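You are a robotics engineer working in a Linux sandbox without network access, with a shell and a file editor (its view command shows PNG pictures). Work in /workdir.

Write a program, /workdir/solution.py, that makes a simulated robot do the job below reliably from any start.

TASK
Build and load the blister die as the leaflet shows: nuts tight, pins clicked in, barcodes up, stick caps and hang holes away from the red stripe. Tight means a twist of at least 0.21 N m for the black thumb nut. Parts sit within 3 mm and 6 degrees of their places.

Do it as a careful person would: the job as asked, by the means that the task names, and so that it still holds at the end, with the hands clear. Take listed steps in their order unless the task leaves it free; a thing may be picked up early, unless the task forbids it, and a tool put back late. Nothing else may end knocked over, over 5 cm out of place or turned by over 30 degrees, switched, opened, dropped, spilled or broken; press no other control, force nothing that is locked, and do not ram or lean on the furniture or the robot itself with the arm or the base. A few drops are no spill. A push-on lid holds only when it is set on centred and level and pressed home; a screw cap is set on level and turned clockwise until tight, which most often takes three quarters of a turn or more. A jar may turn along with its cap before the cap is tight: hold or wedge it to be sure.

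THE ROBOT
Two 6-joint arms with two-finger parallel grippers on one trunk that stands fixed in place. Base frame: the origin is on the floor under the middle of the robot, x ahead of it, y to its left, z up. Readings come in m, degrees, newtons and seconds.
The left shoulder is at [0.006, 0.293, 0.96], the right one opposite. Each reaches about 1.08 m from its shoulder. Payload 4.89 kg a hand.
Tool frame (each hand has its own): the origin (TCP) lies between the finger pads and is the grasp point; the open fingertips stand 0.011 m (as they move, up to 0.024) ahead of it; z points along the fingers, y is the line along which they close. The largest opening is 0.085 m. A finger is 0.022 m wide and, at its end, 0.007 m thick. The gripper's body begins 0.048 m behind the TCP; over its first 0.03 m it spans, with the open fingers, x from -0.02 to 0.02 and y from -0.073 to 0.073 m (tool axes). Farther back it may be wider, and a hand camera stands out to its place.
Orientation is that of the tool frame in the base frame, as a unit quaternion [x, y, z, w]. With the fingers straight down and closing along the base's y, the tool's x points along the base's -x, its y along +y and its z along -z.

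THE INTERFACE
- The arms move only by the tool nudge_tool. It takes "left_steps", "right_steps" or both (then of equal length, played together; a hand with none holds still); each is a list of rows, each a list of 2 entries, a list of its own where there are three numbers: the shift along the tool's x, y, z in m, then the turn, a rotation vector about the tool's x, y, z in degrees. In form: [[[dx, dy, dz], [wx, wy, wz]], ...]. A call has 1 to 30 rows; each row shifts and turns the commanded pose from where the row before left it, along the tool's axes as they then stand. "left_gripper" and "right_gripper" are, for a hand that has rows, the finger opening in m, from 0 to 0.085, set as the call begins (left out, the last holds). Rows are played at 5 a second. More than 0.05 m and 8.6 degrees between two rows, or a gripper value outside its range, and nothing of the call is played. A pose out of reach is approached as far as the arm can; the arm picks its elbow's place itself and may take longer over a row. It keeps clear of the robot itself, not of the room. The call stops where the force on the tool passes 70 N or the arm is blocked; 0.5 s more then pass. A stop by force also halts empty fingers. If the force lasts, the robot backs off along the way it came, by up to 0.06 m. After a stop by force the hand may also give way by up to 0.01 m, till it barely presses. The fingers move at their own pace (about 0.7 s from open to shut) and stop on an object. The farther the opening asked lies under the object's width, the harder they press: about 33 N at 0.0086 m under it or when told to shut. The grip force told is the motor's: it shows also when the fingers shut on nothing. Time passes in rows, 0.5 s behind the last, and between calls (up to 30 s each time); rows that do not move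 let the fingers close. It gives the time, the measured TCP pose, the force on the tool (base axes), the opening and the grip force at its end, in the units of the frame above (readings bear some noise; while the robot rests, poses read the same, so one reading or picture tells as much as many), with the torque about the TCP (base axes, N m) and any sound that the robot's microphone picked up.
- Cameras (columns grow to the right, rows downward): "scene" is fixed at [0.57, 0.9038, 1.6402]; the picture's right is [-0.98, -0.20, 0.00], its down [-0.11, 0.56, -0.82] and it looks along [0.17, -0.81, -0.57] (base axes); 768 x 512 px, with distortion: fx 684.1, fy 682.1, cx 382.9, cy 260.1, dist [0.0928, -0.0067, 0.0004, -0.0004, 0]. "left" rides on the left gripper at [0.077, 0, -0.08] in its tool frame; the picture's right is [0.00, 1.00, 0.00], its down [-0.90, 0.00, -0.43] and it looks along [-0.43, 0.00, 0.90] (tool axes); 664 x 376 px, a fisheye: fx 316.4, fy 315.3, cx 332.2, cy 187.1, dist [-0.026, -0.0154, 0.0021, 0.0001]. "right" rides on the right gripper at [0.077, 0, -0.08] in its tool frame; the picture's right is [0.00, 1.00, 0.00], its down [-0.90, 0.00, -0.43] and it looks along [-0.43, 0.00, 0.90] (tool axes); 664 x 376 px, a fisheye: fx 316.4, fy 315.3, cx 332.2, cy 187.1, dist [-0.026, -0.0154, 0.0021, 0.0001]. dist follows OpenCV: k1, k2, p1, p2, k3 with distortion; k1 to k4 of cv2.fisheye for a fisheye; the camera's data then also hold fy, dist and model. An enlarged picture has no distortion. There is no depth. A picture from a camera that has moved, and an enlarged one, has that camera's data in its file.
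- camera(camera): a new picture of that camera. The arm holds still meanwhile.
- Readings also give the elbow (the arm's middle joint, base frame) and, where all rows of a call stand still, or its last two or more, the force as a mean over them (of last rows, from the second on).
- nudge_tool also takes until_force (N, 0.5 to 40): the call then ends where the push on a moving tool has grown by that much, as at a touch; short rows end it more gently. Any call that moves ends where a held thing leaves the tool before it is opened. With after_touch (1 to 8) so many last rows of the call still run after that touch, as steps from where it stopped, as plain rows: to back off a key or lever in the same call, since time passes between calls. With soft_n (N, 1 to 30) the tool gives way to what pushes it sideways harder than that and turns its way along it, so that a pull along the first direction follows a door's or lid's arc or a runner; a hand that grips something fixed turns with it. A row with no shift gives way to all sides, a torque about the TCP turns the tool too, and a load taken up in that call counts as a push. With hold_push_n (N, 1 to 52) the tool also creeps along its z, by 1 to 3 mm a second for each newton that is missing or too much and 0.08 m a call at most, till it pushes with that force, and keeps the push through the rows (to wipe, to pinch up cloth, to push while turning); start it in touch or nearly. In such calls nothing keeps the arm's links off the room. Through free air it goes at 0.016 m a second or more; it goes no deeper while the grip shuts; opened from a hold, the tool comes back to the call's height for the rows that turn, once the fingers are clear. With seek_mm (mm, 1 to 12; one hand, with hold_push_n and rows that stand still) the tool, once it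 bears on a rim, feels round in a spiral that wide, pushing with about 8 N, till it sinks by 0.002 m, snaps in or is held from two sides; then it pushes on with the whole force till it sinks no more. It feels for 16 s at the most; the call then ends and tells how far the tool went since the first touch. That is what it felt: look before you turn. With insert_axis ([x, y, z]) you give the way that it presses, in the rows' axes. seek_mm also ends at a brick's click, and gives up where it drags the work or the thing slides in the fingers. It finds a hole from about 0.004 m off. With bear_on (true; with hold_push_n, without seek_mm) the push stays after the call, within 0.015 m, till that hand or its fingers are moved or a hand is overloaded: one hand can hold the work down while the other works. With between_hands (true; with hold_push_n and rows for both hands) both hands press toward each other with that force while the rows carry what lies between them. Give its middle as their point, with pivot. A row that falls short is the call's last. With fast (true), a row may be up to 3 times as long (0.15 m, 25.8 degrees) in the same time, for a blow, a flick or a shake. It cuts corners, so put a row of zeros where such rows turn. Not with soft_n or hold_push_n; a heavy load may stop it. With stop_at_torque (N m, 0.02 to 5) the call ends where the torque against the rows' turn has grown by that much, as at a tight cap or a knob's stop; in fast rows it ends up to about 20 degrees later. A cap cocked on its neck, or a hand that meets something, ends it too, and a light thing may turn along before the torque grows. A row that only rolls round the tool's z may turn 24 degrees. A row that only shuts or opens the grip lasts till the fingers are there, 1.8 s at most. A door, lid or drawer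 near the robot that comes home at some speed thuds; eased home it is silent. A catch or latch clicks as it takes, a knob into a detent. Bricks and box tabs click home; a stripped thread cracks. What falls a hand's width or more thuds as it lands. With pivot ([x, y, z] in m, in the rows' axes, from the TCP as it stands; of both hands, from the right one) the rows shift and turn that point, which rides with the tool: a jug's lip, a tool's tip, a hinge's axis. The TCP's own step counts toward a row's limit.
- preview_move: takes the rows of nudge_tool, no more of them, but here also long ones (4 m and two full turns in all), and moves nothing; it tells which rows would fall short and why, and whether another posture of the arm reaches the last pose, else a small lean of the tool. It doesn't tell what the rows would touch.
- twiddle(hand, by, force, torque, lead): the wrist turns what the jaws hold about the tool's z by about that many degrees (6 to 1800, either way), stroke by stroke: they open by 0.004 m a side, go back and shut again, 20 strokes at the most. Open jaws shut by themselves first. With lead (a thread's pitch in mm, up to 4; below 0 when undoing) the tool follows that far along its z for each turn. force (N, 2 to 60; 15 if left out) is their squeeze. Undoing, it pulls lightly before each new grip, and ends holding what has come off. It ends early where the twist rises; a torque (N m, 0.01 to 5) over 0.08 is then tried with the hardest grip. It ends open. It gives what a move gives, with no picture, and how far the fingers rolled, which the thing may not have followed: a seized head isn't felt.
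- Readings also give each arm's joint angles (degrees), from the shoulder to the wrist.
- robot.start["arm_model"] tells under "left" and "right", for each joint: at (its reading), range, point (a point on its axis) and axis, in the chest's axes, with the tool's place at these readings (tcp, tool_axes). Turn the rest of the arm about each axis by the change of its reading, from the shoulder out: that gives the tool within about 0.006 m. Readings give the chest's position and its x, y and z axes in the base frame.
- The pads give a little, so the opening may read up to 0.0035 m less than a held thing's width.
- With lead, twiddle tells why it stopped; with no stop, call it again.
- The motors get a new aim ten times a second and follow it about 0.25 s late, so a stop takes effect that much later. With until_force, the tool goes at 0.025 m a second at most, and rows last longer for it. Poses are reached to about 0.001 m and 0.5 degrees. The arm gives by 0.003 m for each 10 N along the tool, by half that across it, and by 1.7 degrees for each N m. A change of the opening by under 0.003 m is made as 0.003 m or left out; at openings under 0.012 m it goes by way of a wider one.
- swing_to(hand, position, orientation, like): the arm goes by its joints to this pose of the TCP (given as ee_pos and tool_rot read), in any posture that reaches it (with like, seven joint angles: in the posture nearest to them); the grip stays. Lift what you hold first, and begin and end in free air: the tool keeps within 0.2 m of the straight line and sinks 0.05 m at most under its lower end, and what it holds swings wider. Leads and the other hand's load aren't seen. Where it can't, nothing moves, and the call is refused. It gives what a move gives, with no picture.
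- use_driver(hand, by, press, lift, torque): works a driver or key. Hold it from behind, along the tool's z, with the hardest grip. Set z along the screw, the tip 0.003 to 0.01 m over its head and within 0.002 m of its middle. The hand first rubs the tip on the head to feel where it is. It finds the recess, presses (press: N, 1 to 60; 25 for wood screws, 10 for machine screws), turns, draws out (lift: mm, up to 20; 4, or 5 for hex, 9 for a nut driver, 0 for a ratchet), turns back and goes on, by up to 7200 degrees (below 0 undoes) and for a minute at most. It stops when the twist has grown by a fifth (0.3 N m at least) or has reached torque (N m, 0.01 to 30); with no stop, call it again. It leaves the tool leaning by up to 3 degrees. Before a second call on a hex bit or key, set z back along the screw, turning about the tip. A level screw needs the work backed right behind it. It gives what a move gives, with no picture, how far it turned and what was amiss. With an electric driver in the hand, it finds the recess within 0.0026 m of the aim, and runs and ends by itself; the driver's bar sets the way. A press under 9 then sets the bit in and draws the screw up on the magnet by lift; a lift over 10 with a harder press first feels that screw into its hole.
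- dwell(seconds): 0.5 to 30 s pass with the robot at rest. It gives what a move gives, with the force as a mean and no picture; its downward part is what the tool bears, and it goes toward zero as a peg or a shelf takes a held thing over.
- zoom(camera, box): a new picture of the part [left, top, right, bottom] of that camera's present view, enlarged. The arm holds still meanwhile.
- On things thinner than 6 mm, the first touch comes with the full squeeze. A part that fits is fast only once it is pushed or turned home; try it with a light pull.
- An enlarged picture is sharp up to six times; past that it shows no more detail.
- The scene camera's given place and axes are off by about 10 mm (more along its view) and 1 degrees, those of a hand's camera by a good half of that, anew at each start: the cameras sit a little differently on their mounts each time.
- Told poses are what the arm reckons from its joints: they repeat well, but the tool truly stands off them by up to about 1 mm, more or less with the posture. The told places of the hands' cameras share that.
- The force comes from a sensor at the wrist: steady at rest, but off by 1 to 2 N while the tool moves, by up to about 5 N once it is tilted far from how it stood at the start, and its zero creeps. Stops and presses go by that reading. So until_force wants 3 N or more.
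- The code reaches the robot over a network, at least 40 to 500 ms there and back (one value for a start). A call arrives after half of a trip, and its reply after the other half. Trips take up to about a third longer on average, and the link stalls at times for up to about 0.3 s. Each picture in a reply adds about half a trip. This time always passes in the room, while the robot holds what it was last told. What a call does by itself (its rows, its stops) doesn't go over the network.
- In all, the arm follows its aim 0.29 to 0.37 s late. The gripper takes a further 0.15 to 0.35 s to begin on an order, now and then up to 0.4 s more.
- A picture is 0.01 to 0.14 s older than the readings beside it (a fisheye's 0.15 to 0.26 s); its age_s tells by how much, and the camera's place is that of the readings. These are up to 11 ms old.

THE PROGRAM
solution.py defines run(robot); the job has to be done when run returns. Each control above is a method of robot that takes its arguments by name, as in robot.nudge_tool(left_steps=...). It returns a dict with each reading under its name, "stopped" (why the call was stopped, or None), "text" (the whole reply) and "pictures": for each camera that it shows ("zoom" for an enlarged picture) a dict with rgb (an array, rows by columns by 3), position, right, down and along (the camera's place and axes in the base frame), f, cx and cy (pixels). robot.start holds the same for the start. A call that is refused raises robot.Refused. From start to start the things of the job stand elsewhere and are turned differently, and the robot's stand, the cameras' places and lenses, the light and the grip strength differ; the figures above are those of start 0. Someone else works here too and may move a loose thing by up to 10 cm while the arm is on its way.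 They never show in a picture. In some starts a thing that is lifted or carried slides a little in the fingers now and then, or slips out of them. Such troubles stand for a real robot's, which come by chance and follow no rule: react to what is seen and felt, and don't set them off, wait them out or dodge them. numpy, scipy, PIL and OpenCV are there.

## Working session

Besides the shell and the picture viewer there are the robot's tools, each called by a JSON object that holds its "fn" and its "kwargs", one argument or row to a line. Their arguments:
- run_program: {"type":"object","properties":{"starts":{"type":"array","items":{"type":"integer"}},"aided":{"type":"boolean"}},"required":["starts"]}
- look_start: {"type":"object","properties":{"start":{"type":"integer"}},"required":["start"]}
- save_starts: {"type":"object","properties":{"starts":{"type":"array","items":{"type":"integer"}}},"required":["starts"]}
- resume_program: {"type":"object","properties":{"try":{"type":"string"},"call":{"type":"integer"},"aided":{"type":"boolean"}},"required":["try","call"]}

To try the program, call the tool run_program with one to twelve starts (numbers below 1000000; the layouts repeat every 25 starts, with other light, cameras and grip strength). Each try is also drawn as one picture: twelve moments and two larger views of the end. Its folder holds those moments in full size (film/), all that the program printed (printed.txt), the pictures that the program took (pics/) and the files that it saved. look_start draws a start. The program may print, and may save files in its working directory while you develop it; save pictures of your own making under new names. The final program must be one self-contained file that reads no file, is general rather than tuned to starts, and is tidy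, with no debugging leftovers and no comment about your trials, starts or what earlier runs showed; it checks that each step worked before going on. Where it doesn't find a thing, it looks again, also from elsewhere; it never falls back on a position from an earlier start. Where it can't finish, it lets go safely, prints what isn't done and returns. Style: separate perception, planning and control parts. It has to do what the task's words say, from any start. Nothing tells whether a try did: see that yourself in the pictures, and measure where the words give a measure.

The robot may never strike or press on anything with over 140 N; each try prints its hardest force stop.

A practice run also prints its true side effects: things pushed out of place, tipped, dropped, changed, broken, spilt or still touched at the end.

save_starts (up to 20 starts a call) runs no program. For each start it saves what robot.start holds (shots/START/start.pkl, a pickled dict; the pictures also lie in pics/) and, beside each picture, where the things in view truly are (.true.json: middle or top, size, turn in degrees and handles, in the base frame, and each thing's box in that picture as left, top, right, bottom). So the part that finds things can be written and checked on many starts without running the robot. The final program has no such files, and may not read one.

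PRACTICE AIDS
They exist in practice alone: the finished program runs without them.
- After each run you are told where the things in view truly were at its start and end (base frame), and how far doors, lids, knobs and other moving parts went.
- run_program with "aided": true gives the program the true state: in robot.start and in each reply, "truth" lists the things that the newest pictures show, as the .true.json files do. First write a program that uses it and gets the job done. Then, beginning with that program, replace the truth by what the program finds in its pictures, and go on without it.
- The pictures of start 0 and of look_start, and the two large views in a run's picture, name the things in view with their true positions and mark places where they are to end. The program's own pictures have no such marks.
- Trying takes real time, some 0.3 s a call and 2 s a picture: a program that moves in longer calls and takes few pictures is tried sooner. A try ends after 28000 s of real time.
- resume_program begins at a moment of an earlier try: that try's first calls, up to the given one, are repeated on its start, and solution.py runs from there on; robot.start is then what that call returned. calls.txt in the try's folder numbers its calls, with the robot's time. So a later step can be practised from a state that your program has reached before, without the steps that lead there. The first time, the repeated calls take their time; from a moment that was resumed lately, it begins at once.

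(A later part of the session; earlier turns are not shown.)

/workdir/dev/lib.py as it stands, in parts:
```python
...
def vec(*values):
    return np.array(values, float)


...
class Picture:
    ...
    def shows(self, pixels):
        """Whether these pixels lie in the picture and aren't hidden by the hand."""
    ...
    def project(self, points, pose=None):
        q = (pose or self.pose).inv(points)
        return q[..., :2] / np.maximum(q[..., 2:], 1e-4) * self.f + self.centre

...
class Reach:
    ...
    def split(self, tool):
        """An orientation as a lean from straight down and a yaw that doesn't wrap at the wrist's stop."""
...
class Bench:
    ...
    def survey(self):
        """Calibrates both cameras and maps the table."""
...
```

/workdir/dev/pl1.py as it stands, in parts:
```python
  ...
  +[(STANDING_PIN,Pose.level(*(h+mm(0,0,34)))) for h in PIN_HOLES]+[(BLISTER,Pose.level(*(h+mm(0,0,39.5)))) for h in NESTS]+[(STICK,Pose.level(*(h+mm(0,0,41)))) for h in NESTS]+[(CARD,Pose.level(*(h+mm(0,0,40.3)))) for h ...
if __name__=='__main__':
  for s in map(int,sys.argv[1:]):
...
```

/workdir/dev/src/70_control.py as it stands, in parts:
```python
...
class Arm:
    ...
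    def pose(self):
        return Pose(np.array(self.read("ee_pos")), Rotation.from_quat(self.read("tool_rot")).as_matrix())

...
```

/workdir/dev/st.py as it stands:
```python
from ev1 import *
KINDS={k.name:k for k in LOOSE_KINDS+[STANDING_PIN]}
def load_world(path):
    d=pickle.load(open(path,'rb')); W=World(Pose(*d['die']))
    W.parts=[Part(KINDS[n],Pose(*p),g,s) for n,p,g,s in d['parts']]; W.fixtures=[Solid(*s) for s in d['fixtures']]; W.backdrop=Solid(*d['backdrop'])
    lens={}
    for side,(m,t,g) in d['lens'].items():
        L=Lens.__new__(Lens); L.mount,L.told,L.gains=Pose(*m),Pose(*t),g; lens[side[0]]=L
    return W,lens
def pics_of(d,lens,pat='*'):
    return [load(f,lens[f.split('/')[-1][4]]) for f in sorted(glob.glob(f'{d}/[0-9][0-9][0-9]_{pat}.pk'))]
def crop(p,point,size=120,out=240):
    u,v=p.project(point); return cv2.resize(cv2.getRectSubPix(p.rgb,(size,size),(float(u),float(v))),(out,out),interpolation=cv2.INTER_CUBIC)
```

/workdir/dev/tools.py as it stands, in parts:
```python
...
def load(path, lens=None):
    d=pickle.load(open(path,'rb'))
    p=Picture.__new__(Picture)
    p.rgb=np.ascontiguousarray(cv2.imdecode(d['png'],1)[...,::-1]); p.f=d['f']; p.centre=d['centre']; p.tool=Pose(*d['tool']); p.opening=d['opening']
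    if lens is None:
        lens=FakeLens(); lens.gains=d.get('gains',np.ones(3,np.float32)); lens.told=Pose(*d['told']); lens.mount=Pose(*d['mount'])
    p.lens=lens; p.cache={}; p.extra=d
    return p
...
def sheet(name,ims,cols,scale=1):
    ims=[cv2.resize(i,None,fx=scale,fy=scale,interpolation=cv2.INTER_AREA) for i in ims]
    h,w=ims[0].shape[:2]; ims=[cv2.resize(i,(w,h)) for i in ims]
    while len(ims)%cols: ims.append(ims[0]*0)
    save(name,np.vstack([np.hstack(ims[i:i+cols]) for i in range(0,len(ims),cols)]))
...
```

```bash
cd /workdir/runs; for s in 50 51 52 53 55 56 57; do echo "== $s"; grep -A9 "^take standing" 020_start$s/log.txt | grep -v "stops so far: ., the hardest at 70 N.\]" | grep "feel\|heard\|seen" | awk '/feel/ && /w=1[78]/{printf "\n"; next} /feel/{ match($0,/d=\[[^]]*\]/); d=substr($0,RSTART,RLENGTH); match($0,/F=\[[^]]*\]/); printf "%s %s ", d, substr($0,RSTART,RLENGTH)} /heard/{printf "SNAP%s ", ($0 ~ /70 N/ ? "70":"")} ' | tr -s ' '; echo; done; grep -B12 "fell short" 020_start52/log.txt | cut -c1-140 | head -16
```

```text
== 50

d=[-0.4 0.6 4.3] F=[-1.4 0.2 9.2] SNAP d=[ 1.3 0.3 14.4] F=[-0.5 -0.1 22.8] 
d=[-0.4 0.3 5.8] F=[-1.8 -0.4 8.4] SNAP d=[ 0.2 -0.2 14.5] F=[-4.3 -1.3 25.8] 


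d=[-0.2 0.5 4.4] F=[0.9 0.8 1.3] SNAP d=[ 0.8 -0.5 14.7] F=[-4.1 -0.1 26.4] 
d=[0.2 0.4 5.5] F=[0.5 0.9 1.3] SNAP d=[ 0.9 0.2 14.6] F=[-3.4 -0.7 27.3] 
== 51


d=[-0.4 -0.2 6.1] F=[-0.6 -0.4 0.1] SNAP d=[ 0.7 0.1 15.1] F=[-4.4 -1.6 25.1] 
d=[0.2 0.3 6.2] F=[-0.4 -0.6 -0.1] SNAP d=[ 0.3 0.2 15.1] F=[-2.6 -0.1 23. ] 
d=[-0.1 -0.3 6.3] F=[ 0.5 0.7 -0.1] SNAP d=[ 1.2 -0. 15.3] F=[-3. -0.3 24.7] 
d=[-0.4 0.4 4.5] F=[-0.4 0. 0.3] SNAP d=[-0.1 0.1 15. ] F=[-7.6 0.3 28.2] 
d=[-0.1 0.3 6. ] F=[ 0.1 0.8 -0.1] SNAP70 d=[ 2.4 0.6 15.5] F=[-0.8 -0.2 1.2] 
== 52


d=[0. 0.7 5.2] F=[0.7 0.4 0.8] SNAP d=[ 0.8 0.6 14.6] F=[-2.8 0.5 26.4] 
d=[0.1 0.6 6.6] F=[0.5 0.4 0.3] SNAP d=[ 1.4 1.2 15. ] F=[-1.7 0.9 26.3] 
d=[0.4 0.8 4.6] F=[-2.4 0.6 8.6] SNAP d=[ 0.3 -0.8 15.2] F=[-5.2 -0.1 28.5] 
d=[ 0.2 -0. 4.6] F=[ 0.8 1.9 10. ] SNAP70 d=[ 1.1 0.1 15.1] F=[-0.6 0.2 2.1] 

== 53

d=[ 0. -0.5 5.9] F=[0. 1.4 2.8] SNAP70 d=[ 1.3 -0.3 15.2] F=[-0.7 1.1 3.6] 





== 55

d=[ 0. -0.2 5.9] F=[0.5 0.5 0.6] SNAP70 d=[ 2.4 0. 14. ] F=[-0.6 -0.2 3.3] 





== 56

d=[0.9 0.1 5.8] F=[-0.1 0.9 2.1] SNAP70 d=[ 0.8 -0.1 14.8] F=[0.2 0.6 1.4] 





== 57

d=[ 0.1 -0.3 4.9] F=[-0.6 -0.3 0.2] SNAP d=[ 0.3 -0.3 14.2] F=[-4. -0.1 24.8] 
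d=[-0. -0.5 5.8] F=[-0.7 0.2 1. ] SNAP d=[-0. 0.5 14.7] F=[-7.8 -0.9 27.4] 
d=[-0.1 -0.4 6.1] F=[-0.7 0.6 0.5] SNAP d=[ 1.4 -0.4 14.4] F=[-2.4 -1. 27.1] 
d=[ 0.1 -0.2 6.6] F=[ 0.4 0.1 -0.8] SNAP d=[ 1.1 0.2 14.4] F=[-5.7 0.8 31.1] 
d=[-0.6 -0.1 5.9] F=[0. 0.6 0.1] SNAP d=[ 2.9 -0. 13.9] F=[-0.1 0.9 28.5] 
d=[-0.1 -0.3 4.8] F=[0. 0.4 0.9] SNAP d=[ 2.4 0.6 14.4] F=[-3.8 -0.6 29.1] 
  regrip 26.8 17.6 z 68.6
  regrip 26.8 16.9 z 67.0
  regrip 26.8 17.8 z 65.3
  regrip 26.8 17.4 z 64.1
  regrip 26.8 17.5 z 62.8
  regrip 26.8 17.1 z 61.5
  regrip 26.8 17.3 z 59.7
  regrip 26.8 17.1 z 59.0
  regrip 27.6 36.4 z 59.0
  draw_up True 0.0 [13, 15, 24, 37, 46] z 59.0
  seen 98 thumb nut [-0.8  0.1  0. ] -0.0 (0.67 1.00) [-0.8 -0.   0.2] -0.0 (0.67 1.00)
= screw_on_nut True 803.6
Trying again: the right arm fell short of its aim
--
    [1752.0] w=85.2 g=0.1 ['stops so far: 2, the hardest at 70 N']
    [1754.4] w=85.2 g=0.0 ['stops so far: 2, the hardest at 70 N']
```

```bash
cd /workdir/runs; sed -i '/stops so far: ., the hardest at 70 N.\]$/d' 020_start*/log.txt;  grep -A7 "^take standing" 020_start55/log.txt | grep -v inhand| cut -c1-135 | sed 's/stops so far: ., the hardest at 70 N//'; awk '$2>802 && $2<821' 020_start52/calls.txt | tr '\n' ';'
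```

```text
take standing guide pin right t=1063.0 pic=110 at [-155.   90.    0.] yaw 0 lean 0 w 11.8 cost 0.0+1.0
  feel t=1065.5 d=[-0.3 -0.1  0.5] r=[-0.1 -0.  -0.2] w=17.6 g=0.1 F=[ 0.2 -0.1  1. ]
  feel t=1080.2 d=[ 0.  -0.2  5.9] r=[-0.1  0.2 -0. ] w=12.0 g=51.4 F=[0.5 0.5 0.6]
    [1094.4] w=0.0 g=40.9 ['heard: snap', '', 'stopped in row 6 (right hand): the force on the tool
  feel t=1094.4 d=[ 2.4  0.  14. ] r=[-0.1 -0.3 -0. ] w=0.0 g=40.9 F=[-0.6 -0.2  3.3]
  seen 113 standing guide pin [-0.1  0.5  0. ] -0.0 (0.92 1.00) [-1.2  0.4  2.7] -0.0 (0.92 1.00)
--
take standing guide pin right t=1108.4 pic=115 at [-154.  -18.    0.] yaw 0 lean 0 w 11.8 cost 0.0+1.0
  feel t=1110.8 d=[0.  0.4 0.1] r=[ 0.  -0.1  0. ] w=17.9 g=0.1 F=[0.  0.4 0.7]
  feel t=1125.6 d=[ 0.1 -0.3  5.8] r=[-0.   0.2 -0. ] w=11.5 g=50.7 F=[-2.7 -0.2  9.4]
  feel t=1139.2 d=[ 1.2  0.2 13.8] r=[-0.2 -1.  -0. ] w=0.0 g=41.0 F=[-2.3 -1.  23.5]
  seen 118 standing guide pin [-0.2 -0.3  0. ] -0.0 (1.00 1.00) [-0.5 -0.3  0.7] -0.0 (1.00 1.00)
= click_in_pin True 1142.5
take standing guide pin right t=1150.7 pic=120 at [-153.  -54.    0.] yaw 0 lean 0 w 11.8 cost 0.0+1.0
  feel t=1153.2 d=[-0.   0.2 -0.7] r=[0.  0.1 0. ] w=17.9 g=0.1 F=[0.2 0.2 0.6]
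  feel t=1168.0 d=[-0.2 -0.3  4.9] r=[ 0.2 -0.2 -0. ] w=12.0 g=50.5 F=[-4.  -0.9  8.6]
  feel t=1181.8 d=[ 0.8  0.3 13.5] r=[ 0.  -0.6 -0. ] w=0.0 g=41.5 F=[-3.9 -1.9 24.3]
  seen 123 standing guide pin [-0.5 -0.1  0. ] -0.0 (1.00 1.00) [-1.1 -0.1  1.4] -0.0 (1.00 1.00)
= click_in_pin True 1185.1
take standing guide pin right t=1195.6 pic=125 at [-155.   55.    0.] yaw 0 lean 0 w 11.8 cost 0.0+1.0
  feel t=1198.0 d=[ 0.4 -0.4 -0.2] r=[-0.   0.5 -0.4] w=17.9 g=0.1 F=[0.1 0.2 0.3]
  feel t=1212.8 d=[ 0.7 -0.   6. ] r=[ 0.  -0.1  0.3] w=11.5 g=51.0 F=[-0.1 -0.2  1.1]
  feel t=1226.6 d=[ 2.4 -0.  18. ] r=[ 0.  -0.6  0.1] w=0.0 g=41.7 F=[-1.1  0.2  3. ]
  seen 128 standing guide pin [2.7 0.4 0. ] -0.0 (0.79 1.00) [-1.9  0.3 11. ] -0.0 (0.85 1.00)
= click_in_pin True 1229.6
take standing guide pin right t=1239.5 pic=130 at [-155.   19.    0.] yaw 0 lean 0 w 11.8 cost 0.0+1.0
  feel t=1242.0 d=[0.3 0.1 0.1] r=[0. 0. 0.] w=17.9 g=0.0 F=[-0.3  0.2  0.5]
  feel t=1256.2 d=[0.9 0.2 4.5] r=[-0.2 -0.  -0. ] w=12.0 g=50.7 F=[-0.5 -1.6  8.5]
  feel t=1270.4 d=[ 1.9 -0.  13.7] r=[ 0.2 -0.7 -0. ] w=0.0 g=41.4 F=[-4.7 -0.1 28.8]
  seen 133 standing guide pin [-0.1  0.3  0. ] -0.0 (1.00 1.00) [-2.1  0.3  4.5] -0.0 (1.00 1.00)
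= click_in_pin True 1273.7
take standing guide pin right t=1283.8 pic=135 at [-152.  -89.    0.] yaw 0 lean 0 w 11.8 cost 0.0+1.0
  feel t=1286.2 d=[-0.5  0.3  0.1] r=[ 0.1 -0.5  0. ] w=17.9 g=0.0 F=[0.  0.2 0.5]
  feel t=1300.7 d=[ 0.  -0.3  5.4] r=[ 0.4 -0.2 -0.1] w=11.5 g=51.0 F=[-2.1 -0.1  9.8]
  feel t=1314.5 d=[ 1.2 -0.4 13.8] r=[ 0.5 -0.4  0. ] w=0.0 g=41.5 F=[-5.7  0.1 28.8]
  seen 138 standing guide pin [ 0.1 -0.2  0. ] -0.0 (0.97 1.00) [-1.9 -0.6  4.9] -0.0 (0.97 1.00)
= click_in_pin True 1317.7
565 803.6 s nudge_tool;566 803.6 s zoom;567 804.8 s preview_move;568 808.1 s nudge_tool;569 809.3 s nudge_tool;570 810.4 s nudge_tool;571 811.7 s nudge_tool;572 812.8 s preview_move;573 814.1 s nudge_tool;574 814.2 s zoom;575 815.4 s nudge_tool;576 816.7 s nudge_tool;577 817.8 s nudge_tool;578 819.0 s nudge_tool;579 820.1 s nudge_tool;580 820.2 s zoom;
```

```bash
cd /workdir/dev; cat > t3.py <<'EOF'
from st import *
import sys
def around(run,pt,lo,hi,n=6,size=110):
    W,lens=load_world(f'/workdir/runs/{run}/survey.st'); out=[]
    for i in range(lo,hi):
        for f in glob.glob(f'/workdir/runs/{run}/{i:03d}_*.pk'):
            p=load(f,lens[f.split('/')[-1][4]]); uv=p.project(vec(*pt))
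            if p.shows(uv) and (uv>30).all() and (uv<vec(*p.rgb.shape[1::-1])-30).all() and len(out)<n:
                im=crop(p,vec(*pt),int(0.09*p.f/np.linalg.norm(p.pose.p-pt)),220); cv2.putText(im,str(i),(5,20),0,0.6,(255,255,255),2); out.append(im)
    return out+[np.zeros((220,220,3),np.uint8)]*(n-len(out))
if __name__=='__main__':
    ims=around('020_start51',(0.728,-0.172,0.75),123,175)+around('020_start50',(0.928,-0.141,0.792),124,175)+around('020_start52',(0.647,-0.158,0.758),100,175)+around('020_start50',(0.70,-0.179,0.758),112,175)
    sheet('a.png',ims,6)
EOF
python3 t3.py
```

```text
(no output)
```

View /workdir/out/a.png

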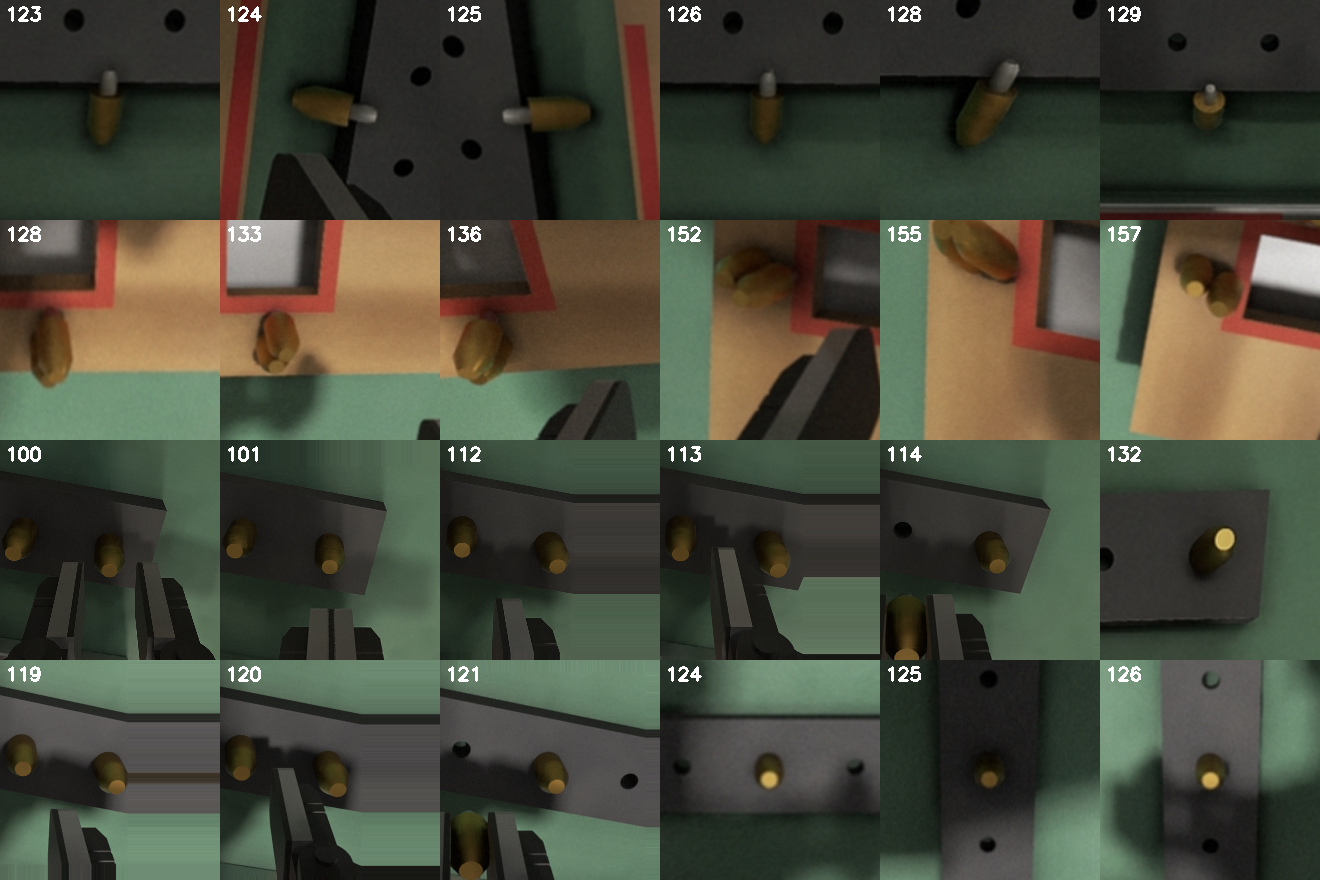

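```bash
cd /workdir/dev; wc -l src/*.py exp/*.py; cat build.sh; cat src/00_header.py src/10_geometry.py src/20_camera.py
```

```text
    14 src/00_header.py
   200 src/10_geometry.py
   103 src/20_camera.py
   191 src/30_fit.py
   131 src/35_parts.py
   119 src/40_find.py
   137 src/45_world.py
    64 src/50_kin.py
   157 src/55_grips.py
    55 src/57_relay.py
    42 src/60_paths.py
   133 src/70_control.py
   245 src/75_handling.py
   185 src/80_job.py
    38 exp/calib0.py
    59 exp/data1.py
    60 exp/dbg.py
    24 exp/grip1.py
    60 exp/log.py
    22 exp/m1.py
    20 exp/m2.py
    23 exp/m3.py
    41 exp/m4.py
     7 exp/survey.py
     5 exp/sv.py
  2135 total
#!/bin/bash
# usage: build.sh [experiment file]
cd /workdir/dev
cat src/*.py > /workdir/dev/lib.py
cp lib.py /workdir/solution.py
if [ -n "$1" ]; then for f in "$@"; do cat $f >> /workdir/solution.py; done; fi
python3 -m py_compile /workdir/solution.py && echo built $(wc -l < /workdir/solution.py) lines
"""Builds and loads the blister die.

The file has five parts: geometry, perception, planning, control and the job.
Lengths are in metres and angles in degrees, in the robot's base frame.
"""
from dataclasses import dataclass, field, replace
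from itertools import count, islice, product

import cv2
import numpy as np
from scipy import ndimage
from scipy.optimize import least_squares
from scipy.spatial.transform import Rotation


# ----------------------------------------------------------------------------
# Geometry
# ----------------------------------------------------------------------------

MM = 0.001
TABLE = 0.740
UP = np.array([0.0, 0.0, 1.0])
HAND_DOWN = np.diag([-1.0, 1.0, -1.0])


def vec(*values):
    return np.array(values, float)


def mm(*values):
    return vec(*values) * MM


def unit(v):
    return v / np.linalg.norm(v)


def cross(a, b):
    return vec(a[1] * b[2] - a[2] * b[1], a[2] * b[0] - a[0] * b[2], a[0] * b[1] - a[1] * b[0])


def wrap(angle, period=360.0):
    return (angle + period / 2) % period - period / 2


def heading(angle):
    return vec(np.cos(np.radians(angle)), np.sin(np.radians(angle)), 0.0)


def bearing(v):
    return float(np.degrees(np.arctan2(v[1], v[0])))


def turn(rotvec):
    return Rotation.from_rotvec(rotvec, degrees=True).as_matrix()


def turn_of(R):
    return Rotation.from_matrix(R).as_rotvec(degrees=True)


def spin(angle):
    return turn(UP * angle)


@dataclass(frozen=True, eq=False)
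class Pose:
    """A rigid placement; `a @ b` chains two, and `a(points)` maps points."""
    p: np.ndarray
    R: np.ndarray

    @staticmethod
    def level(x, y, z, yaw=0.0):
        return Pose(vec(x, y, z), spin(yaw))

    def __matmul__(self, other):
        return Pose(self.p + self.R @ other.p, self.R @ other.R)

    def __call__(self, points):
        return np.asarray(points) @ self.R.T + self.p

    @property
    def inv(self):
        return Pose(-self.R.T @ self.p, self.R.T)

    @property
    def yaw(self):
        return bearing(self.R[:, 0])

    @property
    def lean(self):
        return float(np.degrees(np.arccos(min(1.0, abs(self.R[2, 2])))))

    @property
    def levelled(self):
        return Pose.level(*self.p, self.yaw)

    def shifted(self, shift):
        return Pose(self.p + shift, self.R)

    def raised(self, height):
        return self.shifted(UP * height)

    def at_height(self, z):
        return self.raised(z - self.p[2])

    def backed(self, distance):
        return self.shifted(-distance * self.R[:, 2])

    def gap(self, other):
        """Distance and angle to another pose."""
        return np.linalg.norm(self.p - other.p), np.linalg.norm(turn_of(self.R.T @ other.R))


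def hand_pose(p, yaw=0.0, tilt=0.0):
    """Fingers down, the camera behind the heading `yaw`, the fingertips swung ahead by `tilt`."""
    return Pose(np.asarray(p, float), spin(yaw) @ turn(vec(0, -tilt, 0)) @ HAND_DOWN)


def box_corners(low, high):
    return np.array([[x, y, z] for x in (low[0], high[0]) for y in (low[1], high[1]) for z in (low[2], high[2])])


@dataclass(frozen=True, eq=False)
class Solid:
    """A body made of boxes, each with its middle, its axes and its half sizes."""
    middles: np.ndarray
    axes: np.ndarray
    halves: np.ndarray

    @staticmethod
    def of(*boxes):
        """From boxes that are given by their low and high corners."""
        low, high = np.moveaxis(np.array(boxes, float).reshape(-1, 2, 3), 1, 0)
        return Solid((low + high) / 2, np.tile(np.eye(3), (len(low), 1, 1)), np.abs(high - low) / 2)

    @staticmethod
    def union(solids):
        solids = [Solid.of(), *solids]
        return Solid(*(np.concatenate([getattr(s, name) for s in solids]) for name in ("middles", "axes", "halves")))

    def at(self, pose):
        return Solid(pose(self.middles), pose.R @ self.axes, self.halves)

    def grown(self, margin):
        return Solid(self.middles, self.axes, self.halves + margin)

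    def near(self, point, radius):
        kept = np.linalg.norm(self.middles - point, axis=1) - np.linalg.norm(self.halves, axis=1) < radius
        return Solid(self.middles[kept], self.axes[kept], self.halves[kept])

    @property
    def corners(self):
        local = self.halves[:, None] * box_corners(-np.ones(3), np.ones(3))
        return (local @ self.axes.swapaxes(1, 2) + self.middles[:, None]).reshape(-1, 3)

    def distance(self, points):
        """How far each point lies outside the body."""
        local = np.einsum("bij,...bi->...bj", self.axes, np.asarray(points)[..., None, :] - self.middles)
        return (np.abs(local) - self.halves).max(-1).min(-1, initial=1.0)

    def hides(self, points, eye):
        """Whether the body stands between each point, bar its first 2 mm of the way, and the eye."""
        lines = eye - points
        lines /= np.linalg.norm(lines, axis=-1, keepdims=True)
        starts = np.einsum("bij,...bi->...bj", self.axes, points[..., None, :] - self.middles)
        ways = np.einsum("bij,...i->...bj", self.axes, lines) + 1e-12
        crossings = np.stack([(side * self.halves - starts) / ways for side in (-1, 1)])
        return (crossings.max(0).min(-1) > np.maximum(crossings.min(0).max(-1), 2 * MM)).any(-1)

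    def top(self, point):
        """The height of the body's top under a point; that of the table where it has none."""
        heights = np.arange(TABLE + 0.5 * MM, TABLE + 80 * MM, MM)
        inside = self.distance(point * vec(1, 1, 0) + np.outer(heights, UP)) < 0
        return heights[inside].max(initial=TABLE - 0.5 * MM) + 0.5 * MM

    def clearance(self, other):
        """The gap to another body by separating axes; negative where they overlap."""
        apart = other.middles[None] - self.middles[:, None]
        spans = [np.einsum("bij,bj->bi", np.abs(s.axes), s.halves) for s in (self, other)]
        rough = (np.abs(apart) - spans[0][:, None] - spans[1][None]).max(-1)
        a, b = np.nonzero(rough < 0.03)
        mine, theirs = self.axes[a].swapaxes(1, 2), other.axes[b].swapaxes(1, 2)
        crossed = np.cross(mine[:, :, None], theirs[:, None]).reshape(-1, 9, 3)
        crossed /= np.maximum(np.linalg.norm(crossed, axis=2, keepdims=True), 1e-6)
        ways = np.concatenate([mine, theirs, crossed], 1)
        gaps = (np.abs(ways @ apart[a, b][..., None]) - np.abs(ways @ self.axes[a]) @ self.halves[a][..., None]
                - np.abs(ways @ other.axes[b]) @ other.halves[b][..., None])[..., 0]
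        gaps[np.linalg.norm(ways, axis=2) < 0.5] = -1.0
        return float(gaps.max(1, initial=-1.0).min(initial=0.03))


def fingertip(opening):
    """How far the fingertips stand ahead of the tool centre point; they swing on links."""
    return -0.0329 + np.sqrt(0.0572 ** 2 - (opening / 2 - 0.0053) ** 2)


HAND_BOXES_IN_VIEW = 8


def hand_boxes(opening, margin=0.0):
    """The hand as boxes (low and high corner) in the tool frame: fingers first, then body, camera and wrist."""
    inner, tip = opening / 2, fingertip(opening)
    finger = [((-0.011, inner, tip - 0.038), (0.011, inner + 0.0075, tip)),
              ((-0.0075, inner + 0.007, tip - 0.040), (0.0075, inner + 0.0135, tip - 0.006)),
              ((-0.0135, max(0.0, inner - 0.003), tip - 0.058), (0.0135, inner + 0.029, tip - 0.040)),
              ((-0.0195, 0.0, -0.095), (0.0195, min(0.073, 0.055 + 0.45 * inner), tip - 0.058))]
    boxes = [(vec(*low), vec(*high)) for low, high in finger]
    boxes += [(vec(low[0], -high[1], low[2]), vec(high[0], -low[1], high[2])) for low, high in finger]
    boxes += [(vec(-0.038, -0.040, -0.30), vec(0.038, 0.040, -0.085)),
              (vec(0.038, -0.020, -0.125), vec(0.103, 0.020, -0.072)),
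              (vec(-0.060, -0.018, -0.125), vec(-0.038, 0.018, -0.078))]
    return [(low - margin, high + margin) for low, high in boxes]


# ----------------------------------------------------------------------------
# Perception: pictures
# ----------------------------------------------------------------------------

def contrast(a, b):
    return (a - b) / (a + b + 16.0)


# Each cue: how it is got from red, green and blue, and the least fall over two pixels that counts as an edge.
CUES = {
    "red": (lambda r, g, b: contrast(r, g), 0.02),
    "yellow": (lambda r, g, b: contrast((r + g) / 2, b), 0.03),
    "light": (lambda r, g, b: np.log(r + g + b + 40.0), 0.04),
    "white": (lambda r, g, b: np.log(np.minimum(r, b) + 14.0), 0.04),
}


def sample(image, pixels):
    pixels = pixels.astype(np.float32)
    return cv2.remap(image, pixels[..., 0], pixels[..., 1], cv2.INTER_LINEAR, borderMode=cv2.BORDER_REPLICATE)


class Picture:
    """An enlarged (pinhole) hand-camera picture, with the place it was taken from."""

    def __init__(self, data, lens, opening):
        self.rgb = data["rgb"]
        self.f, self.centre = data["f"], vec(data["cx"], data["cy"])
        self.lens, self.opening = lens, opening
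        self.tool = Lens.told_pose(data) @ lens.told.inv
        self.cache = {}

    def cue(self, name):
        if name not in self.cache:
            smooth = cv2.GaussianBlur(self.rgb * self.lens.gains, (0, 0), max(0.7, self.f / 1400))
            self.cache[name] = CUES[name][0](*cv2.split(smooth))
        return self.cache[name]

    def shows(self, pixels):
        """Whether these pixels lie in the picture and aren't hidden by the hand."""
        if "clear" not in self.cache:
            clear = np.zeros(self.rgb.shape[:2], np.uint8)
            clear[2:-2, 2:-2] = 1
            for low, high in hand_boxes(self.opening, margin=1.5 * MM)[:HAND_BOXES_IN_VIEW]:
                corners = self.project(box_corners(low, high), self.lens.mount)
                cv2.fillConvexPoly(clear, cv2.convexHull(np.clip(corners, -3e4, 3e4).astype(np.int32)), 0)
            self.cache["clear"] = clear
        clear = self.cache["clear"]
        u, v = np.moveaxis(np.clip(np.rint(pixels), 0, vec(*clear.shape[::-1]) - 1).astype(int), -1, 0)
        return clear[v, u] > 0

    @property
    def pose(self):
        return self.tool @ self.lens.mount

    def project(self, points, pose=None):
        q = (pose or self.pose).inv(points)
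        return q[..., :2] / np.maximum(q[..., 2:], 1e-4) * self.f + self.centre

    def on_plane(self, pixels, z):
        pixels = (np.asarray(pixels, float) - self.centre) / self.f
        pose = self.pose
        rays = np.concatenate([pixels, np.ones_like(pixels[..., :1])], -1) @ pose.R.T
        return pose.p + rays * ((z - pose.p[2]) / rays[..., 2:])


class Lens:
    """A hand camera: its told mount, the mount found by calibration, its colour cast and its fisheye."""
    MAT_COLOUR = vec(0.755, 1.0, 0.80)

    def __init__(self, start, side):
        data, model = start["pictures"][side], start["arm_model"][side]
        axes = Rotation.from_matrix(np.array(model["tool_axes"]).T).as_matrix()
        self.told = Pose(np.array(start[side + "_ee_pos"]), axes).inv @ self.told_pose(data)
        self.mount, self.gains = self.told, np.ones(3, np.float32)
        self.focal, self.centre = vec(data["f"], data["fy"]), vec(data["cx"], data["cy"])
        self.dist, self.size = np.asarray(data["dist"]), vec(*data["rgb"].shape[1::-1])

    @staticmethod
    def told_pose(data):
        axes = np.stack([data["right"], data["down"], data["along"]], 1)
        return Pose(np.array(data["position"]), Rotation.from_matrix(axes).as_matrix())

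    def balance(self, picture):
        """Takes the colour cast from a picture that mostly shows the green mat."""
        colours = cv2.blur(picture.rgb, (5, 5))[60:420:4, 40:-40:4].reshape(-1, 3) + 1.0
        ratios = colours / colours[:, 1:2]
        greener = ratios[ratios[:, 0] <= np.median(ratios[:, 0])]
        self.gains = (self.MAT_COLOUR / np.median(greener, 0)).astype(np.float32)

    def box_round(self, tool, points, least=56):
        """The square part of the fisheye view that shows `points` when the hand is at `tool`."""
        q = (tool @ self.mount).inv(np.atleast_2d(points))
        r = np.maximum(np.hypot(q[:, 0], q[:, 1]), 1e-9)
        theta = np.arctan2(r, q[:, 2])
        bent = theta * np.polyval([*self.dist[::-1], 1.0], theta ** 2)
        pixels = q[:, :2] * (bent / r)[:, None] * self.focal + self.centre
        low, high = pixels.min(0), pixels.max(0)
        half = np.minimum(max((high - low).max(), least), self.size) / 2
        middle = np.clip((low + high) / 2, half, self.size - half)
        return [int(round(v)) for v in (*(middle - half), *(middle + half))]
```

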